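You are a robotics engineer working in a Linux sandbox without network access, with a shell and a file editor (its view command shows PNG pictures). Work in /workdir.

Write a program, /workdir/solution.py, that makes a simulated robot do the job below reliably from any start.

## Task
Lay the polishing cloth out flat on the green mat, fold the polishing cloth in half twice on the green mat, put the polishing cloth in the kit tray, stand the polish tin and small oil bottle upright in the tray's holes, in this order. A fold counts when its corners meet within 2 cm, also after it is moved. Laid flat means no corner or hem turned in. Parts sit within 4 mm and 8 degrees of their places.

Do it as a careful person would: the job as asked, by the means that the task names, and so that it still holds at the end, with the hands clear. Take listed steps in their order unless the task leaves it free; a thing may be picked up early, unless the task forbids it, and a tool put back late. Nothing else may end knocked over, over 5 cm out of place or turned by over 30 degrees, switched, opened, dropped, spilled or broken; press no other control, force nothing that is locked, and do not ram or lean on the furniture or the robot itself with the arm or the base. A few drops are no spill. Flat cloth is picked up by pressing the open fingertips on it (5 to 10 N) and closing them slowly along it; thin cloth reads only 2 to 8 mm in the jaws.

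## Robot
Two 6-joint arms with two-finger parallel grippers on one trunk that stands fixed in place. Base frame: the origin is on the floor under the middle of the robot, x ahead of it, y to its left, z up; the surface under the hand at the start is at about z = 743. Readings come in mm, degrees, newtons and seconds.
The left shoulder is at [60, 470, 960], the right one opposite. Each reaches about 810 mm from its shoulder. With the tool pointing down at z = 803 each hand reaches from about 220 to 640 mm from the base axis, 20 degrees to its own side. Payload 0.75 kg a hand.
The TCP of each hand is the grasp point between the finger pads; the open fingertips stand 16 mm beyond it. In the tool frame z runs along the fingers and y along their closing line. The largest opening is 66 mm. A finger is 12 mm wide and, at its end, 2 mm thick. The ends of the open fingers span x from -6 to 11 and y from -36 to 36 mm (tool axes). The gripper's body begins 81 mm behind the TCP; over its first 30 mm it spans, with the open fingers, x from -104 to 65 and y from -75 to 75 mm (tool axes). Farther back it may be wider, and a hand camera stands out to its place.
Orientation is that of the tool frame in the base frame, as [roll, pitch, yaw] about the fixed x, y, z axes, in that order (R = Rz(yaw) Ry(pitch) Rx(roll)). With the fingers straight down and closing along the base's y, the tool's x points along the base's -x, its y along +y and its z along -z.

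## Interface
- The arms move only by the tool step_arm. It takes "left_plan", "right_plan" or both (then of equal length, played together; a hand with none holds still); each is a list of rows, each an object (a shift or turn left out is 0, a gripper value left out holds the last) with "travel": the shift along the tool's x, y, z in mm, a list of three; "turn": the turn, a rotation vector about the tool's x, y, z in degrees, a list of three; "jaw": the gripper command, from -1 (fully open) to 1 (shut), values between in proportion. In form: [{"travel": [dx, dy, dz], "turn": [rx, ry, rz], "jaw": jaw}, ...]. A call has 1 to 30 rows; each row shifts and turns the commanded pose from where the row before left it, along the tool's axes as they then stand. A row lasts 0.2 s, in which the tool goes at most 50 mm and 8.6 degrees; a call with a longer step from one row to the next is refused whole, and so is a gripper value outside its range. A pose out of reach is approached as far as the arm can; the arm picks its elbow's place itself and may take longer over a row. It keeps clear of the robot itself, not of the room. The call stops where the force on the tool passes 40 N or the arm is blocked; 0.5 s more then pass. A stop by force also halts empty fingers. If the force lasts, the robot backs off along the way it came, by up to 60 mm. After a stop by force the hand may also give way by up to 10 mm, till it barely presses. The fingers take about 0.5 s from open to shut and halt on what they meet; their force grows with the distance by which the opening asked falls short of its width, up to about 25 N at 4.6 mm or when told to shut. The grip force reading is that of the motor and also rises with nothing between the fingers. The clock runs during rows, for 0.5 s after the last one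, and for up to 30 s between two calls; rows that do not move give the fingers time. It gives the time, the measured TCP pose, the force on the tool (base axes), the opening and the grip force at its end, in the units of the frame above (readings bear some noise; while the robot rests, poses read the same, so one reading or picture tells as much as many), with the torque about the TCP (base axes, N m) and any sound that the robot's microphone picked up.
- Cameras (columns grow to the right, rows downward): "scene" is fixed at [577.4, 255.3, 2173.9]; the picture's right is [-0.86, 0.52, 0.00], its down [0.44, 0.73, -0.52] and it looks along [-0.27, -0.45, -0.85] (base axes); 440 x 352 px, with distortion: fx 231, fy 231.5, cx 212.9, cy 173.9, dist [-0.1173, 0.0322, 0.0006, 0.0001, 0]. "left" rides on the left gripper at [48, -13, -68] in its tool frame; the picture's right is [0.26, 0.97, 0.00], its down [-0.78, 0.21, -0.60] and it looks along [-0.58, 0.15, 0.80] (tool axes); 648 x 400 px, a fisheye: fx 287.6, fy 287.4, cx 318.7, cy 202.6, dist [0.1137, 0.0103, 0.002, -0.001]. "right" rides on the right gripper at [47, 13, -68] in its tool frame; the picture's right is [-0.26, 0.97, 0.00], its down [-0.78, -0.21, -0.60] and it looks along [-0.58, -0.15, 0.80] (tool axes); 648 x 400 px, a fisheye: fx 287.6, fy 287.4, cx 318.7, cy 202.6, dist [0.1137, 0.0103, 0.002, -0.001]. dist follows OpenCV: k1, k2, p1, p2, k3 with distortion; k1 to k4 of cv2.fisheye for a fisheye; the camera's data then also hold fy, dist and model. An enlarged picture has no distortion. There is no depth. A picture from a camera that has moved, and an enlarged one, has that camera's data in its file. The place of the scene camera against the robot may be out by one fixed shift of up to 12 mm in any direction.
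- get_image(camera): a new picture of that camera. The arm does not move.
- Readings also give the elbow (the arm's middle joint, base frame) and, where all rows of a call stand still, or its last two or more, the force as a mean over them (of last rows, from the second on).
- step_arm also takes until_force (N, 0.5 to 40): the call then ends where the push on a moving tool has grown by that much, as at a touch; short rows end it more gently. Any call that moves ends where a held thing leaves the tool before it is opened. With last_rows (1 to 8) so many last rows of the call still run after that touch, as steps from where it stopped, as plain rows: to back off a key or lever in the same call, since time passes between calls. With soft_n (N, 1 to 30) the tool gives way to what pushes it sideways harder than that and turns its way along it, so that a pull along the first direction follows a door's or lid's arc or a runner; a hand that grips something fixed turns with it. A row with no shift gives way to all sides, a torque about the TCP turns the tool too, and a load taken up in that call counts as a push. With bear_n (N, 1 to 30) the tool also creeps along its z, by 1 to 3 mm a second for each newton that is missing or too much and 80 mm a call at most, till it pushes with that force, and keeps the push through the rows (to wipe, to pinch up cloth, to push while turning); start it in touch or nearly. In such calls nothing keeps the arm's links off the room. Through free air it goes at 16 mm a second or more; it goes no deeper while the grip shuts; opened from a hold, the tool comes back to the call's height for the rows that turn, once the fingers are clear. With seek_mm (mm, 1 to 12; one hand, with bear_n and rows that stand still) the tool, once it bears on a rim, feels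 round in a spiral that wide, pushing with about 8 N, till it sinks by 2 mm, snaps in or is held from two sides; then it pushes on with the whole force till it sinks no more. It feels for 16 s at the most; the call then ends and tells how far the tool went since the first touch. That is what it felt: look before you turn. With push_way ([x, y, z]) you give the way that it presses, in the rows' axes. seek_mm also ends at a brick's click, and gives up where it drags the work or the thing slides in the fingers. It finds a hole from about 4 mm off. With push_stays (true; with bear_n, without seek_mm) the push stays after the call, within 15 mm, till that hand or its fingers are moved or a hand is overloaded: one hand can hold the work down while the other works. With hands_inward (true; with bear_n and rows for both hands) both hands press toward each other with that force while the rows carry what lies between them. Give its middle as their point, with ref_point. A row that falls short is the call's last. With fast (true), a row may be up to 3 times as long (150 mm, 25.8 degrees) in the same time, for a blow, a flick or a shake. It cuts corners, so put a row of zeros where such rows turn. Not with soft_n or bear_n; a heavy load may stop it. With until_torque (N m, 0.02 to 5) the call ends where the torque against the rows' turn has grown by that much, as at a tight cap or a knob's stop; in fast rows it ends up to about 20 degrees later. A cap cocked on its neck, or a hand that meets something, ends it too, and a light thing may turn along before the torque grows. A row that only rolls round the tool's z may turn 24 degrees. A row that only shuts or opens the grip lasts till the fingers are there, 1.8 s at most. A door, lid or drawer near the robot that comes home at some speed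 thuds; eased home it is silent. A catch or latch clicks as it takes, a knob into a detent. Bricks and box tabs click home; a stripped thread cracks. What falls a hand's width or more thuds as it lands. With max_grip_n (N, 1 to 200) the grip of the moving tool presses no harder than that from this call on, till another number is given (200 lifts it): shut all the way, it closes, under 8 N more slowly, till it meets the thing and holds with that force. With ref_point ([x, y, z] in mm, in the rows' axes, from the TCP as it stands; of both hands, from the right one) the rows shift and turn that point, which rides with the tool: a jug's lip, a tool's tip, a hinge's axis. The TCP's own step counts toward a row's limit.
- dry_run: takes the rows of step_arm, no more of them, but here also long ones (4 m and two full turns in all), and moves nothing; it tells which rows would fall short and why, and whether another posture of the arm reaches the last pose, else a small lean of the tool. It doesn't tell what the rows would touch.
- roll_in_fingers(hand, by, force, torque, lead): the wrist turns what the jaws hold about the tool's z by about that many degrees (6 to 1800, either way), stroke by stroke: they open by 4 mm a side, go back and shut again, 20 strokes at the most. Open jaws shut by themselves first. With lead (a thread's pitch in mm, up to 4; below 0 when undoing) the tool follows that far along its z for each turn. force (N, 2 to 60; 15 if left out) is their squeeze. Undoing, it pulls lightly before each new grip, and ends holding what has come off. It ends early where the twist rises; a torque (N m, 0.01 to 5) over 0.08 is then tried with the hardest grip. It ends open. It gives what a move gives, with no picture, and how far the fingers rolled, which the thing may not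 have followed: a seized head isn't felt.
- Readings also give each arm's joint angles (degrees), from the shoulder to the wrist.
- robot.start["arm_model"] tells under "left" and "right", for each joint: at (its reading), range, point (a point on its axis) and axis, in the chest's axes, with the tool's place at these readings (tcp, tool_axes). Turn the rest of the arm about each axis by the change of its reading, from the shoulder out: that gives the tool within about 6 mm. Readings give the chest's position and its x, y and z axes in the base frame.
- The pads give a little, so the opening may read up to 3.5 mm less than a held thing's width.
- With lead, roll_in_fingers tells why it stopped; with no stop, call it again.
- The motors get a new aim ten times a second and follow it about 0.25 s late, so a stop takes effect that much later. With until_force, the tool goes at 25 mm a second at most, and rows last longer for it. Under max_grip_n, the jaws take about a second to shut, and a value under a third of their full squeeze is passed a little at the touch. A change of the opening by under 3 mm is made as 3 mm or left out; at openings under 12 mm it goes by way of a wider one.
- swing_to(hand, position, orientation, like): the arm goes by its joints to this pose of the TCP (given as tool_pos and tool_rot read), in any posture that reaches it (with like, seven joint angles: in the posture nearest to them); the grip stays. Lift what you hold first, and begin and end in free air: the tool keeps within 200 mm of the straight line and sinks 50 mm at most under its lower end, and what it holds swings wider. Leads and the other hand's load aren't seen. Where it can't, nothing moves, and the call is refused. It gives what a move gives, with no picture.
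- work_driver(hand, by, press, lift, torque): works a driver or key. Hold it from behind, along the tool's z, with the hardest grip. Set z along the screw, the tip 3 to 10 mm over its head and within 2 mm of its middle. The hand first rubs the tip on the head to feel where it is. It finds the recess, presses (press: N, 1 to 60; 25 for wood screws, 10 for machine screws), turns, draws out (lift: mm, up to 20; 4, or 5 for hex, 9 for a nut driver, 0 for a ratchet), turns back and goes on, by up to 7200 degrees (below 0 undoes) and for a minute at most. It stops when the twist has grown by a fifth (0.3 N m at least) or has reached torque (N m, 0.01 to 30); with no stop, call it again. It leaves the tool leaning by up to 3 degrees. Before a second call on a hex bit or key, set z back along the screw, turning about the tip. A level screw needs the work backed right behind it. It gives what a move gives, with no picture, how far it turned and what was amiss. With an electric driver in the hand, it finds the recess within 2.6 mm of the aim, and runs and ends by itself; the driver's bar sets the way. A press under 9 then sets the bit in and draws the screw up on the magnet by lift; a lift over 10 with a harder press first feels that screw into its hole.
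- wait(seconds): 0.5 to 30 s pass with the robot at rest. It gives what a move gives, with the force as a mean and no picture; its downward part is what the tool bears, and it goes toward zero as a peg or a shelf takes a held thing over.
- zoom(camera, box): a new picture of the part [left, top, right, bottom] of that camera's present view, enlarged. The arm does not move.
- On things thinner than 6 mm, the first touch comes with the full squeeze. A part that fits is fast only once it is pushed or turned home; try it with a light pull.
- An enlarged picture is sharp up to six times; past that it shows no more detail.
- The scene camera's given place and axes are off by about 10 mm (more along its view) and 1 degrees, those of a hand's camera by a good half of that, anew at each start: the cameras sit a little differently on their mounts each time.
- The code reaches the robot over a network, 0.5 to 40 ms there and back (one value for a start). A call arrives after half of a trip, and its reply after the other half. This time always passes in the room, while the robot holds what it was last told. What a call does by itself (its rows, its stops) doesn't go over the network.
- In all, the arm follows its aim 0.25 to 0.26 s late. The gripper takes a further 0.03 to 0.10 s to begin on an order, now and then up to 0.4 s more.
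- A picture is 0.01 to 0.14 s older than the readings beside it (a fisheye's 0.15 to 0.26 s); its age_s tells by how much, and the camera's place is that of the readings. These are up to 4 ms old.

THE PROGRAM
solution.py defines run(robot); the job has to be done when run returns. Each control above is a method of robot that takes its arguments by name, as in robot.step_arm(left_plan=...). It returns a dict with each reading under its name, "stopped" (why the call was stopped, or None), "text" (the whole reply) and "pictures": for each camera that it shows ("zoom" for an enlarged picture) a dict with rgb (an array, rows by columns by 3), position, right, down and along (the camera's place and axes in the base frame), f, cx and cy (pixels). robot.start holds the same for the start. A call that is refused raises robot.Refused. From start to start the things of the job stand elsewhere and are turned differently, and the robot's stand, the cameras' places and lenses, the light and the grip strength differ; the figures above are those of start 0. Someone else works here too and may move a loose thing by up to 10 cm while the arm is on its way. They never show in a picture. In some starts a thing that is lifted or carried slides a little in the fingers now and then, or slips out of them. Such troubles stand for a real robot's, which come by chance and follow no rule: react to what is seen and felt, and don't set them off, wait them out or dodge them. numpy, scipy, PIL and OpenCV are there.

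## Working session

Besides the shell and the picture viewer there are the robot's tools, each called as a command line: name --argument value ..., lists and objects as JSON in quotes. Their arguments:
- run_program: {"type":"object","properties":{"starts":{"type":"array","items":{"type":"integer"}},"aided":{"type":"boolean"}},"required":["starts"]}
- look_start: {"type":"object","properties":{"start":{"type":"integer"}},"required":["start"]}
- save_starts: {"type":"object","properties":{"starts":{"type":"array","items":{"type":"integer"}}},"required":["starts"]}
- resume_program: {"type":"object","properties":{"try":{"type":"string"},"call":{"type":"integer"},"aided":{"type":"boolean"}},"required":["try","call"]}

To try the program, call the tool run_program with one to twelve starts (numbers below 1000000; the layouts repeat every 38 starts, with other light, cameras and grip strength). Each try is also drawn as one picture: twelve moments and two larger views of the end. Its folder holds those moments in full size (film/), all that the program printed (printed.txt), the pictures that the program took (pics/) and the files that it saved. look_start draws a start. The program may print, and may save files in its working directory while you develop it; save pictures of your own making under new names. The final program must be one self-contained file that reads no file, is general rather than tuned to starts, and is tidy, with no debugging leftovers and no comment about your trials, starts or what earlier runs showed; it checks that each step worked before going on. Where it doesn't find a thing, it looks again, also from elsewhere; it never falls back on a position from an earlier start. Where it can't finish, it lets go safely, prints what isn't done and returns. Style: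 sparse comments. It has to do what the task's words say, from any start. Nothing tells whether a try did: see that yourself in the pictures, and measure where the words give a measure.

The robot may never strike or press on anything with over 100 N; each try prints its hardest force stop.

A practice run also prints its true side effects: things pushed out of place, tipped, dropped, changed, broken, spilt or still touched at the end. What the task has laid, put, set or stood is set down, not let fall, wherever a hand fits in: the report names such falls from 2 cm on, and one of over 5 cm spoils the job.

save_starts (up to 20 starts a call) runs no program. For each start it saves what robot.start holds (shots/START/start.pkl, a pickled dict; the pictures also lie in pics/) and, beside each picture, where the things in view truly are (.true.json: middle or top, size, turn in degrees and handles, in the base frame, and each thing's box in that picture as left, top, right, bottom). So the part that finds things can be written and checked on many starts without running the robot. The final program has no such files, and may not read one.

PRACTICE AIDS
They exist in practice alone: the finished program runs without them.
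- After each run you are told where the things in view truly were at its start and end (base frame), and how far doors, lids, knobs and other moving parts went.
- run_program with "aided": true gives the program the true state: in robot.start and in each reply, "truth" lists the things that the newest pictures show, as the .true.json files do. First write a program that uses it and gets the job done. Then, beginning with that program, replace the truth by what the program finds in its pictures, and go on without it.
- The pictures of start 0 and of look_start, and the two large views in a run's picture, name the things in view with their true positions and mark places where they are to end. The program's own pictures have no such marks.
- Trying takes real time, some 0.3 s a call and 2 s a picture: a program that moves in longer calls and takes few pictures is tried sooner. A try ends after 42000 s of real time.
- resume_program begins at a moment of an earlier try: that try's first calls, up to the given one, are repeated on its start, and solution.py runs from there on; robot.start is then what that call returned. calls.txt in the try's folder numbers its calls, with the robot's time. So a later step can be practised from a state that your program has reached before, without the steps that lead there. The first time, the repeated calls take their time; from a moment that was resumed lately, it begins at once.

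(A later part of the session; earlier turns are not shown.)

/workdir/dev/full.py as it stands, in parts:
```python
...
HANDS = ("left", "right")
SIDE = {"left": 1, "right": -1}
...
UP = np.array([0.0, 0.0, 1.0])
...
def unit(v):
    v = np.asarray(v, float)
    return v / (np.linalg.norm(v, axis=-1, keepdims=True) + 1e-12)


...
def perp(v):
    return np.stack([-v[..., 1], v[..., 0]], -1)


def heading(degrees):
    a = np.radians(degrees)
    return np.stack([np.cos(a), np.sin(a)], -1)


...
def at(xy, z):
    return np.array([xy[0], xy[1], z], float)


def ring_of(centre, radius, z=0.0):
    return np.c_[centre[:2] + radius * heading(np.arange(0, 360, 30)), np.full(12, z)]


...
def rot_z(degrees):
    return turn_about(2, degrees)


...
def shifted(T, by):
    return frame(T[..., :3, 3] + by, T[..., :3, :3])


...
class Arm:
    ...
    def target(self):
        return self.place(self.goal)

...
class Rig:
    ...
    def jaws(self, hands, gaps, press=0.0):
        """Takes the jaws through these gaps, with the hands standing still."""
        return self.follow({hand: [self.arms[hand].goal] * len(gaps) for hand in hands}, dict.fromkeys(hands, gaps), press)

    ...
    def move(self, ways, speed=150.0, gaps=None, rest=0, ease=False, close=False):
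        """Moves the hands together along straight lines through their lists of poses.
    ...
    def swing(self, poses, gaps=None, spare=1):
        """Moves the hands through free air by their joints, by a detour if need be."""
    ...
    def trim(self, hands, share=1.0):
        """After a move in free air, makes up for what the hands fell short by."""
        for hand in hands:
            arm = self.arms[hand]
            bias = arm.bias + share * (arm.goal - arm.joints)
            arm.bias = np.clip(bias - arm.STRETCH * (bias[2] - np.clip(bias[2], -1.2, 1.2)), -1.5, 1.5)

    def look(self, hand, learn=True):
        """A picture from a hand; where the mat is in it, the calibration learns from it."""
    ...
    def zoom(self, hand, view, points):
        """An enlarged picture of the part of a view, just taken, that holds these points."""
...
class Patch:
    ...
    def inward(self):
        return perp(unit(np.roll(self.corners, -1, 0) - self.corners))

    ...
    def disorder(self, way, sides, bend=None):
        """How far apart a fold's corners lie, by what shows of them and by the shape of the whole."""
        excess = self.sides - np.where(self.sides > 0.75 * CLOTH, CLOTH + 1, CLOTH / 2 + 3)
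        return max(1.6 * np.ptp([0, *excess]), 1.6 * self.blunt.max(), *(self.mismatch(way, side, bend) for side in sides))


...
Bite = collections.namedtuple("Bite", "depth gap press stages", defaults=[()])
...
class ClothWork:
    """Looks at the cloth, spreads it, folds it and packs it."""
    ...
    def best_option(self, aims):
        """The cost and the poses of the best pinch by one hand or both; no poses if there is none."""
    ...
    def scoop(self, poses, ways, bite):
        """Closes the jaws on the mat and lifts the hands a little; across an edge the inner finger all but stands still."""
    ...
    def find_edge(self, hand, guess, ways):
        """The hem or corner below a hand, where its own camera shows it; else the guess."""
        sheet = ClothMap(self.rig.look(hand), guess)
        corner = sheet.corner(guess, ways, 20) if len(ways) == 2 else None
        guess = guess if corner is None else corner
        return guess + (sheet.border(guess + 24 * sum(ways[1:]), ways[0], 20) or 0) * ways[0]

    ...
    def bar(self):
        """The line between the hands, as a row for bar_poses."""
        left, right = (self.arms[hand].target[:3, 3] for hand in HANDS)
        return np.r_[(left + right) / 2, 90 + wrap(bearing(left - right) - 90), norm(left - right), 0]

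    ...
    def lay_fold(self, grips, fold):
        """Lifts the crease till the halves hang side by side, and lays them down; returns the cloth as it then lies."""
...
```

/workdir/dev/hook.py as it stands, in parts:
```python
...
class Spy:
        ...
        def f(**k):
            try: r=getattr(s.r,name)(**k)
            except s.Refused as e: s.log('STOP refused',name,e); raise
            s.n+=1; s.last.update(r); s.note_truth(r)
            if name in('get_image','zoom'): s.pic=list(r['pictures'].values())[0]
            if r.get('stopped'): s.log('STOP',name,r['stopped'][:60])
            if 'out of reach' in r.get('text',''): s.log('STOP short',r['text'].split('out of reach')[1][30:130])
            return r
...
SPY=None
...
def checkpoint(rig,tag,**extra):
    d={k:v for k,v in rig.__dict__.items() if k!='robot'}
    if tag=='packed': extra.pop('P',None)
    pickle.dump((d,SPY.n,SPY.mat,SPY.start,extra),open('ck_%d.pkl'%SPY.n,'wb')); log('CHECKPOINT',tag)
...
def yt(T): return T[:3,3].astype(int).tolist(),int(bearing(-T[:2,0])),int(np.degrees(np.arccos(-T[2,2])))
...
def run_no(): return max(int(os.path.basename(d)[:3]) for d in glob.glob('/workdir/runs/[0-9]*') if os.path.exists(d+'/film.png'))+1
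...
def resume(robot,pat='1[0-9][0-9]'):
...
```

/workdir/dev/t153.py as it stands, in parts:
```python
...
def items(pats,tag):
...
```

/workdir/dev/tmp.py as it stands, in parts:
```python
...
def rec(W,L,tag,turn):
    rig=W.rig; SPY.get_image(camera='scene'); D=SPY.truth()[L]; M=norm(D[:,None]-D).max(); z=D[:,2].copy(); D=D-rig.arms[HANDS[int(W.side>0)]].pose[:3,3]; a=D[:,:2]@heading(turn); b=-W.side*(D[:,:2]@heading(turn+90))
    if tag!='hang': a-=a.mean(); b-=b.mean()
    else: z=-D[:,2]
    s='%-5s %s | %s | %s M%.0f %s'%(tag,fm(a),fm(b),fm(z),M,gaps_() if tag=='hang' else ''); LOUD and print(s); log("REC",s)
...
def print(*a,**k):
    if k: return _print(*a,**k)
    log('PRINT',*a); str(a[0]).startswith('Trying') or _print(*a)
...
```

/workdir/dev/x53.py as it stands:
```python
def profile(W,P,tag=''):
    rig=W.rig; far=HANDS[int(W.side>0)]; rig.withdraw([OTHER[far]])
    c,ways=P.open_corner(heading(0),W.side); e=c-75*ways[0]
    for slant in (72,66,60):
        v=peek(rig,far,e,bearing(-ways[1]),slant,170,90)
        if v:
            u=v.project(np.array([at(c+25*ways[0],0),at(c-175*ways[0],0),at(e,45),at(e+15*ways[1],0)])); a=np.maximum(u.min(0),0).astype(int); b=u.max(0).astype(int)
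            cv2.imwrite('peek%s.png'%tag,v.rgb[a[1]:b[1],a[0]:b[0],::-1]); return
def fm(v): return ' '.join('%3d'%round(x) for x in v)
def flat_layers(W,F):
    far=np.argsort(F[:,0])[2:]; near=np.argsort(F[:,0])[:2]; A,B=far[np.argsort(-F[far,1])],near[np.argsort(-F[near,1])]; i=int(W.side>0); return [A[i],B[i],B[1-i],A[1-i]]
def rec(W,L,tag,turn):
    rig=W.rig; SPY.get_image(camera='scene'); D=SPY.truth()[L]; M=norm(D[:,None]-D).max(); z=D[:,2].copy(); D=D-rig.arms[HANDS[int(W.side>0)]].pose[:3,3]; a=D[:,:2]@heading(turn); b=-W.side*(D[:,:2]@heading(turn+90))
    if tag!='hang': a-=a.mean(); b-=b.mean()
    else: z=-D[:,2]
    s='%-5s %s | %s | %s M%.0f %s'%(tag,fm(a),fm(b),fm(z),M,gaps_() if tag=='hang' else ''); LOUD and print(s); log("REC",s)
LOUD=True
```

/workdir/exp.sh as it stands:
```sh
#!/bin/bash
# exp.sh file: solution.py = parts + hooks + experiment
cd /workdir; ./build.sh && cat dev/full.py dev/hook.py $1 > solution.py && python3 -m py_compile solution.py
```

run_program --starts '[140,142,143,144,146,147,148,103,130,134]' --aided true

```text
start 140: the program ran to its end; ended at 489 s after 318 calls; force stops 0; side effects: none; picture: runs/178_start140/film.png
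truly, at the start (base frame, mm): polishing cloth middle [347.0, 136.0, 759.0], its own corners [[265.0, 191.0, 744.0], [343.0, 139.0, 744.0], [487.0, 90.0, 744.0], [275.0, 114.0, 744.0]], 27% lying open; green mat top [393.0, 131.0, 743.0], turned -90.0 degrees; kit tray top [314.0, -254.0, 745.0], turned -90.0 degrees; polish tin middle [280.0, 436.0, 754.0], turned 155.0 degrees; small oil bottle middle [506.0, 416.0, 777.0], turned 86.0 degrees; four-slot shelf middle [383.0, 830.0, 746.0], turned -90.0 degrees; kit tray middle [353.0, -254.0, 755.0], turned -90.0 degrees; three-slot shelf middle [473.0, 830.0, 746.0], turned -90.0 degrees; sample fob middle [554.0, 769.0, 760.0], turned -90.0 degrees; sample fob middle [554.0, 816.0, 760.0], turned -90.0 degrees; yellow sample disc middle [602.0, 781.0, 773.0], turned -90.0 degrees; sample holder middle [578.0, 840.0, 748.0], turned -90.0 degrees; red sample disc middle [602.0, 839.0, 773.0], turned -90.0 degrees
truly, at the end (base frame, mm): polishing cloth middle [452.0, 96.0, 746.0], its own corners [[547.0, -47.0, 747.0], [537.0, 239.0, 744.0], [508.0, 263.0, 746.0], [527.0, -23.0, 744.0]], 50% lying open; green mat top [393.0, 131.0, 743.0], turned -90.0 degrees; kit tray top [314.0, -254.0, 745.0], turned -90.0 degrees; polish tin middle [280.0, 436.0, 754.0], turned 155.0 degrees; small oil bottle middle [506.0, 416.0, 777.0], turned 86.0 degrees; kit tray middle [353.0, -254.0, 755.0], turned -90.0 degrees; teal dowel middle [340.0, -599.0, 783.0], turned -90.0 degrees; teal dowel middle [378.0, -599.0, 783.0], turned -90.0 degrees; teal dowel middle [302.0, -599.0, 783.0], turned -90.0 degrees; teal dowel middle [416.0, -599.0, 783.0], turned -90.0 degrees; teal dowel middle [454.0, -599.0, 783.0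], turned -90.0 degrees; dowel holder middle [378.0, -599.0, 751.0], turned -90.0 degrees
Stopped: the polishing cloth would not stay neatly folded. Not done: fold the polishing cloth and put it in the tray; stand the polish tin in its hole; stand the small oil bottle in its hole.

start 142: the program ran to its end; ended at 339 s after 230 calls; force stops 0; side effects: none; picture: runs/178_start142/film.png
truly, at the start (base frame, mm): polishing cloth middle [496.0, -29.0, 759.0], its own corners [[412.0, 34.0, 744.0], [478.0, -44.0, 744.0], [646.0, -105.0, 744.0], [428.0, -52.0, 744.0]], 27% lying open; green mat top [443.0, -19.0, 743.0], turned -90.0 degrees; kit tray top [364.0, -404.0, 745.0], turned -90.0 degrees; polish tin middle [374.0, 289.0, 754.0], turned -87.0 degrees; small oil bottle middle [513.0, 261.0, 777.0], turned 16.0 degrees; kit tray middle [403.0, -404.0, 755.0], turned -90.0 degrees
truly, at the end (base frame, mm): polishing cloth middle [457.0, -9.0, 747.0], its own corners [[516.0, 142.0, 744.0], [533.0, 129.0, 745.0], [571.0, -112.0, 744.0], [535.0, -145.0, 750.0]], 48% lying open; green mat top [443.0, -19.0, 743.0], turned -90.0 degrees; kit tray top [364.0, -404.0, 745.0], turned -90.0 degrees; polish tin middle [374.0, 289.0, 754.0], turned -87.0 degrees; small oil bottle middle [513.0, 261.0, 777.0], turned 16.0 degrees; kit tray middle [403.0, -404.0, 755.0], turned -90.0 degrees; four-slot shelf middle [433.0, 680.0, 746.0], turned -90.0 degrees; sample fob middle [604.0, 620.0, 760.0], turned -90.0 degrees; teal dowel middle [352.0, -749.0, 783.0], turned -90.0 degrees; teal dowel middle [390.0, -749.0, 783.0], turned -90.0 degrees; three-slot shelf middle [523.0, 680.0, 746.0], turned -90.0 degrees; teal dowel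 middle [428.0, -749.0, 783.0], turned -90.0 degrees
Stopped: the polishing cloth would not stay neatly folded. Not done: fold the polishing cloth and put it in the tray; stand the polish tin in its hole; stand the small oil bottle in its hole.

start 143: the program ran to its end; ended at 328 s after 214 calls; force stops 0; side effects: none; picture: runs/178_start143/film.png
truly, at the start (base frame, mm): polishing cloth middle [488.0, -33.0, 758.0], its own corners [[445.0, 61.0, 744.0], [465.0, -31.0, 748.0], [577.0, -143.0, 744.0], [419.0, -2.0, 744.0]], 26% lying open; green mat top [493.0, -19.0, 743.0], turned -90.0 degrees; kit tray top [414.0, -404.0, 745.0], turned -90.0 degrees; polish tin middle [315.0, 288.0, 754.0], turned -153.0 degrees; small oil bottle middle [534.0, 256.0, 777.0], turned -5.0 degrees; four-slot shelf middle [483.0, 680.0, 746.0], turned -90.0 degrees; kit tray middle [453.0, -404.0, 755.0], turned -90.0 degrees; three-slot shelf middle [573.0, 680.0, 746.0], turned -90.0 degrees; sample fob middle [654.0, 666.0, 760.0], turned -90.0 degrees; sample fob middle [654.0, 619.0, 760.0], turned -90.0 degrees; sample holder middle [678.0, 690.0, 748.0], turned -90.0 degrees; red sample disc middle [702.0, 689.0, 773.0], turned -90.0 degrees; yellow sample disc middle [702.0, 631.0, 773.0], turned -90.0 degrees
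truly, at the end (base frame, mm): polishing cloth middle [446.0, -30.0, 746.0], its own corners [[516.0, 128.0, 753.0], [559.0, -143.0, 744.0], [519.0, -192.0, 752.0], [505.0, 113.0, 749.0]], 50% lying open; green mat top [493.0, -19.0, 743.0], turned -90.0 degrees; kit tray top [414.0, -404.0, 745.0], turned -90.0 degrees; polish tin middle [315.0, 288.0, 754.0], turned -153.0 degrees; small oil bottle middle [534.0, 256.0, 777.0], turned -5.0 degrees; kit tray middle [453.0, -404.0, 755.0], turned -90.0 degrees; four-slot shelf middle [483.0, 680.0, 746.0], turned -90.0 degrees; teal dowel middle [402.0, -749.0, 783.0], turned -90.0 degrees; teal dowel middle [440.0, -749.0, 783.0], turned -90.0 degrees; teal dowel middle [478.0, -749.0, 783.0], turned -90.0 degrees
Stopped: the polishing cloth would not stay neatly folded. Not done: fold the polishing cloth and put it in the tray; stand the polish tin in its hole; stand the small oil bottle in its hole.

start 144: the program ran to its end; ended at 322 s after 211 calls; force stops 0; side effects: none; picture: runs/178_start144/film.png
truly, at the start (base frame, mm): polishing cloth middle [395.0, 79.0, 758.0], its own corners [[317.0, 141.0, 744.0], [415.0, 73.0, 744.0], [526.0, -31.0, 744.0], [330.0, 105.0, 745.0]], 27% lying open; green mat top [393.0, 81.0, 743.0], turned -90.0 degrees; kit tray top [314.0, -304.0, 745.0], turned -90.0 degrees; polish tin middle [248.0, 372.0, 754.0], turned 167.0 degrees; small oil bottle middle [528.0, 380.0, 777.0], turned -32.0 degrees; kit tray middle [353.0, -304.0, 755.0], turned -90.0 degrees
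truly, at the end (base frame, mm): polishing cloth middle [445.0, 54.0, 747.0], its own corners [[513.0, 206.0, 758.0], [529.0, -59.0, 745.0], [534.0, -101.0, 744.0], [505.0, 199.0, 751.0]], 48% lying open; green mat top [393.0, 81.0, 743.0], turned -90.0 degrees; kit tray top [314.0, -304.0, 745.0], turned -90.0 degrees; small oil bottle middle [528.0, 380.0, 777.0], turned -32.0 degrees; kit tray middle [353.0, -304.0, 755.0], turned -90.0 degrees; teal dowel middle [340.0, -649.0, 783.0], turned -90.0 degrees; teal dowel middle [378.0, -649.0, 783.0], turned -90.0 degrees; teal dowel middle [302.0, -649.0, 783.0], turned -90.0 degrees; teal dowel middle [416.0, -649.0, 783.0], turned -90.0 degrees; teal dowel middle [454.0, -649.0, 783.0], turned -90.0 degrees; dowel holder middle [378.0, -649.0, 751.0], turned -90.0 degrees
Stopped: the polishing cloth would not stay neatly folded. Not done: fold the polishing cloth and put it in the tray; stand the polish tin in its hole; stand the small oil bottle in its hole.

start 146: the program ran to its end; ended at 309 s after 219 calls; force stops 0; side effects: none; picture: runs/178_start146/film.png
truly, at the start (base frame, mm): polishing cloth middle [403.0, -99.0, 760.0], its own corners [[343.0, -1.0, 744.0], [404.0, -106.0, 744.0], [512.0, -203.0, 744.0], [332.0, -82.0, 746.0]], 25% lying open; green mat top [443.0, -69.0, 743.0], turned -90.0 degrees; kit tray top [364.0, -454.0, 745.0], turned -90.0 degrees; polish tin middle [337.0, 231.0, 754.0], turned 9.0 degrees; small oil bottle middle [486.0, 226.0, 777.0], turned -149.0 degrees; kit tray middle [403.0, -454.0, 755.0], turned -90.0 degrees
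truly, at the end (base frame, mm): polishing cloth middle [458.0, -23.0, 747.0], its own corners [[532.0, 116.0, 747.0], [556.0, -126.0, 746.0], [561.0, -137.0, 749.0], [530.0, 117.0, 744.0]], 46% lying open; green mat top [443.0, -69.0, 743.0], turned -90.0 degrees; kit tray top [364.0, -454.0, 745.0], turned -90.0 degrees; polish tin middle [337.0, 231.0, 754.0], turned 9.0 degrees; small oil bottle middle [486.0, 226.0, 777.0], turned -149.0 degrees; kit tray middle [403.0, -454.0, 755.0], turned -90.0 degrees; four-slot shelf middle [433.0, 630.0, 746.0], turned -90.0 degrees; three-slot shelf middle [523.0, 630.0, 746.0], turned -90.0 degrees; sample fob middle [604.0, 569.0, 760.0], turned -90.0 degrees; sample fob middle [604.0, 616.0, 760.0], turned -90.0 degrees; yellow sample disc middle [652.0, 581.0, 773.0], turned -90.0 degrees
Stopped: the polishing cloth would not stay neatly folded. Not done: fold the polishing cloth and put it in the tray; stand the polish tin in its hole; stand the small oil bottle in its hole.

start 147: the program ran to its end; ended at 319 s after 218 calls; force stops 0; side effects: none; picture: runs/178_start147/film.png
truly, at the start (base frame, mm): polishing cloth middle [529.0, -24.0, 760.0], its own corners [[473.0, 58.0, 744.0], [532.0, -32.0, 744.0], [652.0, -108.0, 744.0], [449.0, -8.0, 744.0]], 22% lying open; green mat top [493.0, -19.0, 743.0], turned -90.0 degrees; kit tray top [414.0, -404.0, 745.0], turned -90.0 degrees; polish tin middle [364.0, 288.0, 754.0], turned 152.0 degrees; small oil bottle middle [664.0, 299.0, 777.0], turned 10.0 degrees; four-slot shelf middle [483.0, 680.0, 746.0], turned -90.0 degrees; three-slot shelf middle [573.0, 680.0, 746.0], turned -90.0 degrees; sample fob middle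 [654.0, 666.0, 760.0], turned -90.0 degrees; sample fob middle [654.0, 619.0, 760.0], turned -90.0 degrees; sample holder middle [678.0, 690.0, 748.0], turned -90.0 degrees; red sample disc middle [702.0, 689.0, 773.0], turned -90.0 degrees; yellow sample disc middle [702.0, 631.0, 773.0], turned -90.0 degrees; kit tray middle [453.0, -404.0, 755.0], turned -90.0 degrees
truly, at the end (base frame, mm): polishing cloth middle [446.0, -29.0, 747.0], its own corners [[517.0, 123.0, 748.0], [556.0, -128.0, 744.0], [533.0, -180.0, 745.0], [515.0, 120.0, 744.0]], 49% lying open; green mat top [493.0, -19.0, 743.0], turned -90.0 degrees; kit tray top [414.0, -404.0, 745.0], turned -90.0 degrees; polish tin middle [364.0, 288.0, 754.0], turned 152.0 degrees; small oil bottle middle [664.0, 299.0, 777.0], turned 10.0 degrees; kit tray middle [453.0, -404.0, 755.0], turned -90.0 degrees; four-slot shelf middle [483.0, 680.0, 746.0], turned -90.0 degrees; teal dowel middle [402.0, -749.0, 783.0], turned -90.0 degrees; teal dowel middle [440.0, -749.0, 783.0], turned -90.0 degrees; teal dowel middle [478.0, -749.0, 783.0], turned -90.0 degrees
Stopped: the polishing cloth would not stay neatly folded. Not done: fold the polishing cloth and put it in the tray; stand the polish tin in its hole; stand the small oil bottle in its hole.

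start 148: the program ran to its end; ended at 364 s after 240 calls; force stops 0; side effects: none; picture: runs/178_start148/film.png
truly, at the start (base frame, mm): polishing cloth middle [464.0, -6.0, 762.0], its own corners [[395.0, 75.0, 744.0], [480.0, -16.0, 744.0], [601.0, -32.0, 744.0], [394.0, -17.0, 747.0]], 25% lying open; green mat top [493.0, -19.0, 743.0], turned -90.0 degrees; kit tray top [414.0, -404.0, 745.0], turned -90.0 degrees; polish tin middle [324.0, 292.0, 754.0], turned 150.0 degrees; small oil bottle middle [635.0, 269.0, 777.0], turned 18.0 degrees; four-slot shelf middle [483.0, 680.0, 746.0], turned -90.0 degrees; kit tray middle [453.0, -404.0, 755.0], turned -90.0 degrees; three-slot shelf middle [573.0, 680.0, 746.0], turned -90.0 degrees; sample fob middle [654.0, 666.0, 760.0], turned -90.0 degrees; sample fob middle [654.0, 619.0, 760.0], turned -90.0 degrees; sample holder middle [678.0, 690.0, 748.0], turned -90.0 degrees; red sample disc middle [702.0, 689.0, 773.0], turned -90.0 degrees; yellow sample disc middle [702.0, 631.0, 773.0], turned -90.0 degrees
truly, at the end (base frame, mm): polishing cloth middle [453.0, -21.0, 746.0], its own corners [[530.0, 127.0, 752.0], [551.0, -138.0, 745.0], [525.0, -186.0, 751.0], [529.0, 131.0, 745.0]], 50% lying open; green mat top [493.0, -19.0, 743.0], turned -90.0 degrees; kit tray top [414.0, -404.0, 745.0], turned -90.0 degrees; polish tin middle [324.0, 292.0, 754.0], turned 150.0 degrees; small oil bottle middle [635.0, 269.0, 777.0], turned 18.0 degrees; kit tray middle [453.0, -404.0, 755.0], turned -90.0 degrees; four-slot shelf middle [483.0, 680.0, 746.0], turned -90.0 degrees; teal dowel middle [402.0, -749.0, 783.0], turned -90.0 degrees; teal dowel middle [440.0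, -749.0, 783.0], turned -90.0 degrees
Stopped: the polishing cloth would not stay neatly folded. Not done: fold the polishing cloth and put it in the tray; stand the polish tin in its hole; stand the small oil bottle in its hole.

start 103: the program ran to its end; ended at 328 s after 219 calls; force stops 0; side effects: none; picture: runs/178_start103/film.png
truly, at the start (base frame, mm): polishing cloth middle [451.0, 43.0, 757.0], its own corners [[383.0, 105.0, 744.0], [469.0, 57.0, 744.0], [587.0, 0.0, 744.0], [366.0, -7.0, 744.0]], 29% lying open; green mat top [443.0, 31.0, 743.0], turned -90.0 degrees; kit tray top [364.0, -354.0, 745.0], turned -90.0 degrees; polish tin middle [301.0, 299.0, 754.0], turned -111.0 degrees; small oil bottle middle [554.0, 341.0, 777.0], turned 137.0 degrees; four-slot shelf middle [433.0, 730.0, 746.0], turned -90.0 degrees; three-slot shelf middle [523.0, 730.0, 746.0], turned -90.0 degrees; kit tray middle [403.0, -354.0, 755.0], turned -90.0 degrees; sample fob middle [604.0, 716.0, 760.0], turned -90.0 degrees; sample fob middle [604.0, 669.0, 760.0], turned -90.0 degrees; sample holder middle [628.0, 740.0, 748.0], turned -90.0 degrees; red sample disc middle [652.0, 739.0, 773.0], turned -90.0 degrees; yellow sample disc middle [652.0, 681.0, 773.0], turned -90.0 degrees
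truly, at the end (base frame, mm): polishing cloth middle [449.0, 54.0, 746.0], its own corners [[528.0, 207.0, 747.0], [550.0, -59.0, 745.0], [516.0, -113.0, 755.0], [528.0, 198.0, 744.0]], 49% lying open; green mat top [443.0, 31.0, 743.0], turned -90.0 degrees; kit tray top [364.0, -354.0, 745.0], turned -90.0 degrees; polish tin middle [301.0, 299.0, 754.0], turned -111.0 degrees; small oil bottle middle [554.0, 341.0, 777.0], turned 137.0 degrees; kit tray middle [403.0, -354.0, 755.0], turned -90.0 degrees; teal dowel middle [352.0, -699.0, 783.0], turned -90.0 degrees; teal dowel middle [390.0, -699.0, 783.0], turned -90.0 degrees; teal dowel middle [428.0, -699.0, 783.0], turned -90.0 degrees; teal dowel middle [466.0, -699.0, 783.0], turned -90.0 degrees; dowel holder middle [428.0, -699.0, 751.0], turned -90.0 degrees; teal dowel middle [504.0, -699.0, 783.0], turned -90.0 degrees; four-slot shelf middle [433.0, 730.0, 746.0], turned -90.0 degrees
Stopped: the polishing cloth would not stay neatly folded. Not done: fold the polishing cloth and put it in the tray; stand the polish tin in its hole; stand the small oil bottle in its hole.

start 130: the program ran to its end; ended at 244 s after 158 calls; force stops 0; side effects: none; picture: runs/178_start130/film.png
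truly, at the start (base frame, mm): polishing cloth middle [443.0, 25.0, 761.0], its own corners [[367.0, 85.0, 744.0], [463.0, 30.0, 744.0], [580.0, -40.0, 744.0], [365.0, 17.0, 748.0]], 22% lying open; green mat top [443.0, 31.0, 743.0], turned -90.0 degrees; kit tray top [364.0, -354.0, 745.0], turned -90.0 degrees; polish tin middle [292.0, 325.0, 754.0], turned -73.0 degrees; small oil bottle middle [375.0, 319.0, 777.0], turned 29.0 degrees; kit tray middle [403.0, -354.0, 755.0], turned -90.0 degrees
truly, at the end (base frame, mm): polishing cloth middle [428.0, 41.0, 745.0], its own corners [[507.0, 208.0, 748.0], [506.0, -117.0, 746.0], [499.0, -127.0, 744.0], [496.0, 191.0, 746.0]], 51% lying open; green mat top [443.0, 31.0, 743.0], turned -90.0 degrees; kit tray top [364.0, -354.0, 745.0], turned -90.0 degrees; polish tin middle [292.0, 325.0, 754.0], turned -73.0 degrees; small oil bottle middle [375.0, 319.0, 777.0], turned 29.0 degrees; kit tray middle [403.0, -354.0, 755.0], turned -90.0 degrees; teal dowel middle [352.0, -699.0, 783.0], turned -90.0 degrees; teal dowel middle [390.0, -699.0, 783.0], turned -90.0 degrees; teal dowel middle [428.0, -699.0, 783.0], turned -90.0 degrees; teal dowel middle [466.0, -699.0, 783.0], turned -90.0 degrees; dowel holder middle [428.0, -699.0, 751.0], turned -90.0 degrees; teal dowel middle [504.0, -699.0, 783.0], turned -90.0 degrees; four-slot shelf middle [433.0, 730.0, 746.0], turned -90.0 degrees
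Stopped: the polishing cloth would not stay neatly folded. Not done: fold the polishing cloth and put it in the tray; stand the polish tin in its hole; stand the small oil bottle in its hole.

start 134: the program ran to its end; ended at 359 s after 235 calls; force stops 0; side effects: none; picture: runs/178_start134/film.png
truly, at the start (base frame, mm): polishing cloth middle [432.0, 45.0, 760.0], its own corners [[352.0, 112.0, 744.0], [425.0, 29.0, 744.0], [572.0, 14.0, 744.0], [357.0, 48.0, 753.0]], 21% lying open; green mat top [443.0, 81.0, 743.0], turned -90.0 degrees; kit tray top [364.0, -304.0, 745.0], turned -90.0 degrees; polish tin middle [618.0, 404.0, 754.0], turned -167.0 degrees; small oil bottle middle [300.0, 377.0, 777.0], turned -22.0 degrees; kit tray middle [403.0, -304.0, 755.0], turned -90.0 degrees
truly, at the end (base frame, mm): polishing cloth middle [447.0, 56.0, 746.0], its own corners [[516.0, 209.0, 750.0], [553.0, -51.0, 744.0], [533.0, -100.0, 749.0], [515.0, 209.0, 745.0]], 49% lying open; green mat top [443.0, 81.0, 743.0], turned -90.0 degrees; kit tray top [364.0, -304.0, 745.0], turned -90.0 degrees; polish tin middle [618.0, 404.0, 754.0], turned -167.0 degrees; small oil bottle middle [300.0, 377.0, 777.0], turned -22.0 degrees; kit tray middle [403.0, -304.0, 755.0], turned -90.0 degrees; teal dowel middle [352.0, -649.0, 783.0], turned -90.0 degrees; teal dowel middle [390.0, -649.0, 783.0], turned -90.0 degrees; teal dowel middle [428.0, -649.0, 783.0], turned -90.0 degrees; teal dowel middle [466.0, -649.0, 783.0], turned -90.0 degrees; dowel holder middle [428.0, -649.0, 751.0], turned -90.0 degrees; teal dowel middle [504.0, -649.0, 783.0], turned -90.0 degrees
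Stopped: the polishing cloth would not stay neatly folded. Not done: fold the polishing cloth and put it in the tray; stand the polish tin in its hole; stand the small oil bottle in its hole.
```

```bash
cd /workdir; grep GATH runs/178_*/log.txt | sed 's/runs.178_start//; s/.log.txt.*GATH//' | sort -k2,2 -s
```

```text
103 a 15 top 34 bot  7 gap 1.8 F23 t6 off 7 -12
134 a 19 top 31 bot  8 gap 2.2 F19 t6 off 1 -4
140 a 11 top 23 bot  3 gap 2.5 F22 t6 off 10 10
142 a 3 top 12 bot  9 gap 2.7 F20 t12 off 30 -9
143 a 11 top 21 bot  7 gap 1.7 F13 t12 off 20 -17
144 a 15 top 32 bot 22 gap 1.8 F21 t6 off 10 -12
146 a 19 top 25 bot 23 gap 3.2 F23 t6 off 1 -1
147 a 15 top 16 bot  8 gap 1.6 F20 t18 off 9 -10
148 a 7 top 18 bot  2 gap 2.7 F21 t12 off 12 -17
103 b 11 top  8 bot 16 gap 1.8 F19 t36 off 16 -25
134 b 15 top 13 bot  6 gap 2.0 F20 t36 off 3 -2
140 b 7 top 12 bot 23 gap 3.2 F20 t36 off 16 16
142 b 19 top 33 bot 32 gap 2.4 F20 t36 off 16 19
143 b 7 top 18 bot  5 gap 1.7 F21 t36 off 25 -26
144 b 11 top 12 bot  1 gap 1.8 F20 t36 off 11 -17
146 b 15 top 23 bot 22 gap 3.6 F21 t36 off 1 -1
147 b 11 top 17 bot  8 gap 1.9 F21 t36 off 11 -19
148 b 3 top  6 bot  2 gap 2.4 F21 t36 off 13 -24
103 c 7 top  7 bot  4 gap 1.7 F11 t24 off 13 -27
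134 c 11 top 13 bot  1 gap 2.0 F12 t12 off 6 -9
140 c 3 top 20 bot 22 gap 3.2 F8 t30 off 25 22
142 c 15 top 25 bot 20 gap 2.7 F12 t18 off 14 18
143 c 3 top 14 bot  1 gap 2.6 F9 t6 off 27 -32
144 c 7 top 12 bot  1 gap 2.8 F11 t24 off 15 -23
146 c 11 top 11 bot 12 gap 3.2 F11 t18 off 1 -0
147 c 7 top 13 bot 10 gap 2.8 F13 t12 off 15 -24
148 c 19 top 28 bot  6 gap 2.7 F10 t6 off 2 0
103 d 3 top  7 bot  4 gap 0.0 F12 t18 off 16 -33
134 d 7 top 32 bot 18 gap 2.2 F19 t30 off 12 -15
140 d 19 top 32 bot 29 gap 2.9 F20 t6 off 11 8
142 d 11 top 28 bot  4 gap 1.9 F20 t24 off 15 18
143 d 19 top 28 bot  6 gap 2.0 F17 t6 off 11 -11
144 d 3 top  1 bot  4 gap 1.0 F17 t18 off 16 -28
146 d 7 top 36 bot 38 gap 2.2 F18 t12 off 2 -1
147 d 3 top 23 bot  3 gap 1.9 F20 t6 off 13 -24
148 d 15 top 18 bot 15 gap 2.4 F20 t18 off 5 2
103 e 19 top 21 bot  2 gap 2.0 F13 t5 off 7 -4
134 e 3 top 11 bot  5 gap 1.5 F11 t19 off 12 -22
140 e 15 top  5 bot  5 gap 0.0 F13 t5 off 9 10
142 e 7 top 35 bot  0 gap 1.6 F16 t15 off 25 8
143 e 15 unreachable
144 e 19 top 21 bot  1 gap 2.1 F11 t5 off 5 -5
146 e 3 top 23 bot  0 gap 2.0 F17 t10 off 1 1
147 e 19 top 25 bot  3 gap 1.9 F12 t10 off 2 -0
148 e 11 top 11 bot  8 gap 1.8 F13 t19 off 8 -8
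```

```bash
cd /workdir/dev; for i in 44 45 46 47 48 49 50 51 52 53 54 56 57 59 60 62 63; do [ -f e$i.py ] && echo "e$i: $(grep -m2 -E '^#|^PLAN' e$i.py | cut -c1-230 | tr '\n' ' ')"; done; ls ../runs | sed 's/_.*//' | uniq | tail -50 | tr '\n' ' '
```

```text
e44: PLAN={127:dict(m='a',d=14,lift=28,G=26,h=5.2),128:dict(m='b',d=14,G=56,h=5.2)} 
e45: 
e46: PLAN={136:dict(b=(13,30,0,10),hang=138,fin=3,h=0,pitch=-35),137:dict(b=(13,30,0,10),hang=138,fin=3,h=0,pitch=-50),134:dict(b=(13,30,0,10),hang=148),135:dict(b=(13,30,0,10),hang=135,fin=12,h=0)} 
e47: PLAN={131:dict(b=(13,30,0,3.5),steps=ST),132:dict(b=(13,30,0,10),steps=ST),133:dict(b=(13,40,0,7),steps=[(35,30)]+ST)} 
e48: PLAN={141:dict(b=(13,60,0,10),hang=133,slack=-9),142:dict(b=(13,30,0,10),fin=23,low=5,h=0,hang=138,slack=-9),143:dict(b=(5,60,0,10),hang=133,slack=-4),138:dict(b=(13,60,0,10),hang=133),139:dict(b=(13,30,7,10),again=(40,0,10),hang= 
e49: PLAN={146:dict(b=(3,60,0,10),tent=0,hang=136),147:dict(b=(9,60,0,10),tent=14,G=17,d=3,rise=6,hang=140),145:dict(b=(9,60,0,10),tent=14,G=26,d=8,hang=140),144:{}} 
e50: 
e51: 
e52: PLAN={152:dict(steps=[0],b=(13,30,0,16)),153:dict(steps=[0],b=(22,30,0,10))} 
e53: 
e54: 
e56: PLAN={} 
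e57: # depth gap press, closing rows, go on? PLAN={162:((16,30,22),0,0),163:((16,30,14),8,0),164:((16,30,22),8,0),165:((16,30,7),0,0)} 
e59: 
e60: # bite, stride share, final roll PLAN={168:((16,54,7,5),.45,5),169:((5,30,5,30),.45,30)} 
e62: PLAN=[dict(aside=0),dict(aside=25)] 
e63: 
129 130 131 132 133 134 135 136 137 138 139 140 141 142 143 144 145 146 147 148 149 150 151 152 153 154 155 156 157 158 159 160 161 162 163 164 165 166 167 168 169 170 171 172 173 174 175 176 177 178 
```

```bash
cd /workdir/dev; cat e49.py | cut -c1-260; cat e60.py | cut -c1-260; for r in 145 146 147 168 169; do echo "== $r"; grep -E "REC" ../runs/${r}_*/log.txt | cut -c1-110; head -c 500 ../runs/${r}_*/printed.txt | grep -v "|"; done
```

```text
LOUD=True
def fm(v): return ' '.join('%3d'%round(x) for x in v)
def say(s): log('REC',s); LOUD and print(s)
def opener(W): return HANDS[int(W.side<0)]
def profile(W,P,tag=''):
    rig=W.rig; far=opener(W); rig.withdraw([OTHER[far]])
    c,ways=P.open_corner(heading(0),-W.side); e=c-75*ways[0]
    for slant in (72,66,60):
        v=peek(rig,far,e,bearing(-ways[1]),slant,170,90)
        if v:
            u=v.project(np.array([at(c+25*ways[0],0),at(c-175*ways[0],0),at(e,45),at(e+15*ways[1],0)])); a=np.maximum(u.min(0),0).astype(int); b=u.max(0).astype(int)
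            cv2.imwrite('peek%s.png'%tag,v.rgb[a[1]:b[1],a[0]:b[0],::-1]); return
def flat_layers(W,F):
    far=np.argsort(F[:,0])[2:]; near=np.argsort(F[:,0])[:2]; B,A=far[np.argsort(-F[far,1])],near[np.argsort(-F[near,1])]; i=int(W.side>0); return [A[i],B[i],B[1-i],A[1-i]]
def rec(W,tag,turn):
    rig=W.rig; SPY.get_image(camera='scene'); D=SPY.truth()[W.L]; M=norm(D[:,None]-D).max(); z=D[:,2].copy()
    if tag=='strip': return say('strip '+fm(D[0]-D[1])+' | '+fm(D[3]-D[2]))
    D=D-rig.arms[opener(W)].pose[:3,3]; a=D[:,:2]@heading(turn); b=W.side*(D[:,:2]@heading(turn+90))
    if tag in('end','tray'): a-=a.mean(); b-=b.mean()
    else: z=-D[:,2]
    say('%-5s %s | %s | %s M%.0f %s'%(tag,fm(a),fm(b),fm(z),M,gaps_() if tag=='hang' else ''))
def slip(W,tag):
    if not LOUD: return
    SPY.get_image(camera='scene'); D=SPY.truth()[W.L]; y=D[:,1]*np.sign(D[:,1]-D[:,1].mean())
    if tag=='0': W.y0=y; return
    a=W.arms[opener(W)]; say('%-5s '%tag+fm(W.y0-y)+' gaps %.1f %.1f'%(a.gap,W.arms[OTHER[a.hand]].gap))
def shot(W,tag):
    if not LOUD: return
    W.rig.pause(.5); r=SPY.zoom(camera=opener(W),box=[220,130,420,330]); cv2.imwrite('fin%04d_%s.png'%(SPY.n,tag),r['pictures']['zoom']['rgb'][...,::-1])
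def lay(W,g,f,sense,pitch=35,span=1):
    first=W.bar; way=sense*heading(f.turn)
    rows = [(*f.centre + (CLOTH / 4 + 3 + (short - 1) * f.hang) * way, 11 + rise * (f.hang - 11),90 + f.turn, first[4] + span, -sense*pitch) for short, rise in W.DESCENT]
    W.carry(bar_poses((*first[:2], f.hang + 35, *first[3:]),g),90); W.carry(bar_poses(rows[0],g),90); W.rig.pause(.9)
    if sense>0: rec(W,'hang',f.turn); shot(W,'hang')
    W.carry(bar_poses(rows[1:], g), 60)
    if sense>0 and W.V['tent']>9: free(W,-way)
    else: W.release(HANDS, -1.5*way)
    W.extent = box_of(f.centre, np.abs(rot_z(f.turn)[:2, :2]) @ [CLOTH / 4, first[4] / 2] + 30); W.bite=TOP_LAYER
    P=W.survey(); rec(W,'end' if sense>0 else 'strip',f.turn); return P
def free(W,onward):
    rig=W.rig; h=opener(W); T=W.arms[h].target; out=unit((T-W.arms[OTHER[h]].target)[:2,3])
    rig.move({h:shifted(T,3*UP)},10,{h:12},rest=2,close=True); shot(W,'free')
    rig.move({h:[shifted(T,at(28*out,5)),shifted(T,at(40*out,50))]},50,close=True)
    W.release([OTHER[h]],1.5*onward)
def fold1(W,P):
    f=W.folds[0]; P=lay(W,W.take_crease(P,f),f,-1); checkpoint(W.rig,'strip',P=P,L=W.L); return P
def scoop2(W,poses,ways,gap,hold,press):
    rig=W.rig; V=W.V; h=opener(W); o=OTHER[h]; slip(W,'0')
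    rig.jaws(poses,[gap]*2,[press/2,press]); ends={h:V['tent'],o:0}
    rig.follow({k:[W.arms[k].goal]*15 for k in poses},{k:np.r_[np.linspace(gap,ends[k],7)[1:].repeat(2),[ends[k]]*3] for k in poses},[press]*14+[0]); slip(W,'g'); shot(W,'g')
    if h in poses and V['tent']>9:
        T=poses[h]; inward=ways[h][0]; up=T[:2,1]*np.sign(T[:2,1]@heading(W.folds[1].lengthwise)); G=V['G']; off=-(G/2+V['off'])*up; d=CREASE.depth
        rig.move({h:[shifted(T,at(-8*inward,8)),shifted(T,at(-(d+22)*inward,10))]},50,{h:G},close=True); slip(W,'out'); shot(W,'out')
        rig.move({h:shifted(T,at(off-(d+16)*inward,V['z']))},40,rest=1,close=True); shot(W,'aim')
        rig.move({h:shifted(T,at(off+(V['d']-d)*inward,V['z']))},30,close=True); shot(W,'in')
        T=shifted(T,V.get('rise',0)*UP)
        if V.get('rise'): rig.move({h:shifted(W.arms[h].target,V['rise']*UP)},30,close=True); slip(W,'rise')
        s=np.arange(1,9)/8; rig.follow({h:W.arms[h].solve(np.array([shifted(T,at(off+k*G/2*up+(V['d']-d)*inward,V['z'])) for k in np.r_[s,1,1]]))},{h:np.r_[G*(1-s[1::2].repeat(2)),0,0]}); slip(W,'shut'); shot(W,'shut')
    rig.move({k:shifted(W.arms[k].target,20*UP) for k in poses},60,close=True); slip(W,'up'); shot(W,'up')
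def fold2(W,P,V):
    global CREASE
    keep=CREASE,ClothWork.scoop; CREASE=Bite(*V['b']); ClothWork.scoop=scoop2; W.V=V; f=W.folds[1]._replace(hang=V['hang'])
    try: g=W.take_crease(P,f)
    finally: CREASE,ClothWork.scoop=keep
    return lay(W,g,f,1)
B=dict(b=(9,34,0,10),tent=12,G=22,off=2,z=1.5,d=5,hang=148)
PLAN={146:dict(b=(3,60,0,10),tent=0,hang=136),147:dict(b=(9,60,0,10),tent=14,G=17,d=3,rise=6,hang=140),145:dict(b=(9,60,0,10),tent=14,G=26,d=8,hang=140),144:{}}
@guarded
def run(robot):
    global SNAP
    SNAP=False; V={**B,**PLAN[run_no()]}; print(PLAN[run_no()])
    rig=resume(robot); W=ClothWork(rig); P=SPY.extra['P']
    if 'L' in SPY.extra: W.L=SPY.extra['L']
    else: W.L=flat_layers(W,SPY.truth()); P=fold1(W,P)
    P=fold2(W,P,V); checkpoint(rig,'packet',P=P,L=W.L); profile(W,P,'%d'%SPY.n)
# bite, stride share, final roll
PLAN={168:((16,54,7,5),.45,5),169:((5,30,5,30),.45,30)}
@guarded
def run(robot):
    global SNAP,ALL_LAYERS
    SNAP=False; V=PLAN[run_no()]; print(V); ALL_LAYERS=Bite(*V[0])
    rig=resume(robot); W=ClothWork(rig); W.L=SPY.extra['L']; P=SPY.extra['P']; f=W.folds[1]; tray=SPY.extra['tray']; h='right'; arm=W.arms[h]
    C0=SPY.truth()[W.L]; side=np.argmax(P.inward[:,0]); e,inw=P.middles[side],P.inward[side]
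    def note(tag):
        rig.zoom(h,rig.look(h,False),ring_of(arm.pose[:3,3],40,5)); D=SPY.truth()[W.L]-C0; m=(arm.pose[:2,3]-e)@inw
        print(tag,'outer %.0f inner %.0f z%.1f'%(m-arm.gap/2,m+arm.gap/2,arm.pose[2,3]),fm(D[:,:2]@inw),arm.gap,arm.force.round())
    def scoop(poses,ways,gap,press):
        T=poses[h]; share=np.arange(1,13)/12; stride=at(V[1]*gap*inw,0)
        def pose(k):
            r=(V[0][3]-V[2])*np.interp(k,[.35,.7],[0,1]); return frame(T[:3,3]+k*(stride-UP*gap/2*abs(T[2,1])),rot_vec(at(r*perp(inw),0))@T[:3,:3])
        rig.move(poses,30,close=True); rig.bear(poses,press); G=gap*(1-share[1::2].repeat(2))
        for a,b in ((0,8),(8,12)):
            rig.follow({h:arm.solve(np.array([pose(k) for k in share[a:b]]))},{h:G[a:b]},press); note(b)
        rig.jaws(poses,[0]*4,[press]*3+[0]); rig.move({h:shifted(pose(1),20*UP)},60,close=True); note('lift'); raise Failure('done')
    W.scoop=scoop; W.pack(P,tray)
== 145
[157 t245 r51] REC g      20  18  25  25 gaps 12.9 3.0
[161 t247 r66] REC out    13  11  20  20 gaps 25.9 3.0
[171 t256 r116] REC shut   27  18  20  20 gaps 2.2 3.0
[175 t258 r128] REC up     33  23  19  20 gaps 2.2 3.0
[181 t268 r173] REC hang    2   5  12  25 |  14  -1  -1   9 | 136 147 145 131 M28 [2.2, 3.0]
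[198 t297 r258] REC end   -12   3   7   3 |  12  -5  -6  -1 |   1   1   1  11 M26 
{'b': (9, 60, 0, 10), 'tent': 14, 'G': 26, 'd': 8, 'hang': 140}
g      20  18  25  25 gaps 12.9 3.0
out    13  11  20  20 gaps 25.9 3.0
shut   27  18  20  20 gaps 2.2 3.0
up     33  23  19  20 gaps 2.2 3.0
== 146
[159 t243 r29] REC g       1   1   0   0 gaps 40.0 40.7
[163 t245 r36] REC up      1   1   0   0 gaps 40.3 40.7
{'b': (3, 60, 0, 10), 'tent': 0, 'hang': 136}
g       1   1   0   0 gaps 40.0 40.7
up      1   1   0   0 gaps 40.3 40.7
EXC Failure('the fingers did not take the cloth')
== 147
[157 t245 r50] REC g      21  18  28  27 gaps 12.9 3.0
[161 t248 r63] REC out    19  16  24  23 gaps 17.0 3.0
[172 t255 r90] REC rise   19  16  24  23 gaps 17.0 3.0
[174 t257 r100] REC shut   30  20  24  23 gaps 1.5 3.0
[178 t259 r109] REC up     33  22  23  22 gaps 1.5 3.0
[184 t270 r146] REC hang  -11 -41  -8  24 |   3 -70 -65 -32 | 134 166 166 153 M85 [1.5, 3.0]
[201 t294 r214] REC end   -19 -28  32  14 |  53 -33 -35  15 |   1   1   2   5 M102 
{'b': (9, 60, 0, 10), 'tent': 14, 'G': 17, 'd': 3, 'rise': 6, 'hang': 140}
g      21  18  28  27 gaps 12.9 3.0
out    19  16  24  23 gaps 17.0 3.0
rise   19  16  24  23 gaps 17.0 3.0
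shut   30  20  24  23 gaps 1.5 3.0
up     33  22  23  22 gaps 1.5 3.0
== 168
((16, 54, 7, 5), 0.45, 5)
8 outer 7 inner 25 z2.3  -7  -8  -8  -9 17.6 [ 1.  8. 10.]
12 outer 22 inner 28 z2.6  -6  -7  -7  -8 5.4 [-1.  3.  9.]
lift outer 38 inner 41 z23.4  -1  -1  -1  -3 3.0 [-1. -1. -4.]
EXC Failure('done')
== 169
((5, 30, 5, 30), 0.45, 30)
8 outer -4 inner 4 z4.7   0  -1  -1  -1 8.8 [-5. -1. 10.]
12 outer 7 inner 10 z5.8   1   0   0  -1 2.9 [-1.  7. 12.]
lift outer 19 inner 22 z21.4   5   4   3   3 2.2 [ 5. 12. -5.]
EXC Failure('done')
```

```bash
cd /workdir; grep -H "CHECKPOINT strip" runs/178_*/log.txt | sed 's/.log.txt//' | awk '{print $1}' | tr '\n' ' '; cat > dev/e67.py <<'E'
# across-hem lift of both layers, then a re-grip of the tent: depth gap press roll, lift, regrip gap and height
PLAN={179:dict(b=(4,24,7),roll=5,H=45,G=44,z=22)}
@guarded
def run(robot):
    global SNAP
    SNAP=False; V=PLAN[run_no()]; print(V)
    rig=resume(robot); W=ClothWork(rig); W.L=SPY.extra['L']; P=SPY.extra['P']; f=W.folds[1]; near,far=HANDS[::W.side]
    def note(tag,h=None):
        rec(W,W.L,tag,90*W.side); print('   gaps',W.arms[far].gap,W.arms[near].gap)
        if h: cv2.imwrite('fin%04d_%s.png'%(SPY.n,tag),rig.zoom(h,rig.look(h,False),np.vstack([ring_of(edges[far],60,z) for z in (0,50)])).rgb[...,::-1])
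    side=np.argmax(P.inward@heading(f.lengthwise)); lw=perp(unit(P.inward[side-1]-P.inward[side-3]))
    edges,ways=({h:v[side-2+SIDE[h]] for h in HANDS} for v in (P.middles,P.inward[:,None])); B=Bite(*V['b']); inw=ways[far][0]
    aims={h:(edges[h]+16*ways[h][0],lw,f.turn-f.lengthwise,t,0) for h,t in zip(HANDS,f.tilts)}
    _,final=W.best_option(aims); c,poses=W.best_option({**aims,far:(edges[far]+B.depth*inw,inw,0,0,V['roll'])}); print(c,[yt(T) for T in poses.values()],[yt(T) for T in final.values()])
    up=lambda z:{h:shifted(T,z*UP) for h,T in poses.items()}
    rig.swing(up(65),{near:30,far:B.gap})
    for h in HANDS:
        d=at(W.find_edge(h,edges[h],ways[h])-edges[h],0); poses[h]=shifted(poses[h],d); final[h]=shifted(final[h],d)
    rig.move(up(16),70,rest=1,close=True); rig.trim(poses); note('0')
    W.scoop({far:poses[far]},ways,B); note('far',near)
    W.scoop({near:poses[near]},ways,Bite(16,30,12)); note('near')
    rig.move({h:shifted(a.target,(V['H']-a.target[2,3])*UP) for h,a in W.arms.items()},50,close=True); note('lift',near)
    rig.jaws([far],[14,20,20]); rig.move({far:shifted(W.arms[far].target,at(-6*inw,30))},50,close=True)
    T=shifted(final[far],-final[far][2,3]*UP)
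    rig.move({far:shifted(T,(V['H']+35)*UP)},80,{far:V['G']},close=True); note('free',far)
    rig.move({far:shifted(T,V['z']*UP)},55,close=True); rig.jaws([far],[4.5]*3); note('grip',far)
    rig.jaws([near],[14,24,24]); a=W.arms[near]; rig.move({near:shifted(a.target,(V['z']+4-a.target[2,3])*UP)},55,close=True); rig.jaws([near],[4.5]*3)
    rig.move({h:shifted(a.target,(40-a.target[2,3])*UP) for h,a in W.arms.items()},50,close=True); note('both')
    g={h:rot_z(-W.bar[3])@a.target[:3,:3] for h,a in W.arms.items()}
    P=W.lay_fold(g,f); rec(W,W.L,'end',f.turn); print('%.2f'%P.disorder(heading(f.turn),f.sides,f.bend))
    checkpoint(rig,'packet',P=P,L=W.L,tray=SPY.extra['tray'])
E
cat dev/x53.py dev/e67.py > dev/tmp.py; ./exp.sh dev/tmp.py
```

```text
runs/178_start103:[154 runs/178_start130:[157 runs/178_start134:[170 runs/178_start140:[253 runs/178_start142:[165 runs/178_start143:[161 runs/178_start144:[146 runs/178_start146:[153 runs/178_start147:[153 runs/178_start148:[175 
```

resume_program --try "178_start144" --call 146 --aided true

```text
start 144: the program ran to its end; ended at 314 s after 65 calls; force stops 0; side effects: none; picture: runs/179_start144/film.png
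truly, at the start (base frame, mm): polishing cloth middle [395.0, 79.0, 758.0], its own corners [[317.0, 141.0, 744.0], [415.0, 73.0, 744.0], [526.0, -31.0, 744.0], [330.0, 105.0, 745.0]], 27% lying open; green mat top [393.0, 81.0, 743.0], turned -90.0 degrees; kit tray top [314.0, -304.0, 745.0], turned -90.0 degrees; polish tin middle [248.0, 372.0, 754.0], turned 167.0 degrees; small oil bottle middle [528.0, 380.0, 777.0], turned -32.0 degrees; kit tray middle [353.0, -304.0, 755.0], turned -90.0 degrees
truly, at the end (base frame, mm): polishing cloth middle [453.0, 19.0, 747.0], its own corners [[550.0, 67.0, 744.0], [553.0, 60.0, 757.0], [561.0, 54.0, 755.0], [551.0, 53.0, 744.0]], 26% lying open; green mat top [393.0, 81.0, 743.0], turned -90.0 degrees; kit tray top [314.0, -304.0, 745.0], turned -90.0 degrees; polish tin middle [248.0, 372.0, 754.0], turned 167.0 degrees; small oil bottle middle [528.0, 380.0, 777.0], turned -32.0 degrees; kit tray middle [353.0, -304.0, 755.0], turned -90.0 degrees
{'b': (4, 24, 7), 'roll': 5, 'H': 45, 'G': 44, 'z': 22}
2.755422388699805 [([113, -42, 3], -87, 24), ([-26, -41, 5], 0, 42)] [([105, -39, 2], 0, 11), ([-26, -41, 5], 0, 42)]
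0     -165 -156 161 159 |   1 -10   5   4 |  13   6   1   4 M326 
   gaps 23.8 29.7
far   -146 -157 156 146 |  10  -8  -1   0 |   7   8   1   4 M313 
   gaps 1.8 29.7
near  -146 -156 156 146 |  13  -3  -6  -5 |   8   8   1   4 M313 
   gaps 1.8 3.8
lift  -141 -151 152 141 |  13  -3  -6  -5 |   7   8   1   4 M303 
   gaps 1.8 3.8
free  -142 -151 152 142 |  14  -2  -6  -6 |   7   8   1   5 M303 
   gaps 43.8 3.8
grip  -138 -146 146 138 |  11  -5  -3  -3 |   7   8   1   5 M292 
   gaps 4.2 3.8
both  -134 -140 141 133 |  10  -6  -2  -2 |   7   8   1   5 M281 
   gaps 4.2 4.9
end    -6  -1   8  -1 |   7  -6  -2   1 |   1   1  12  14 M20 
18.64
```

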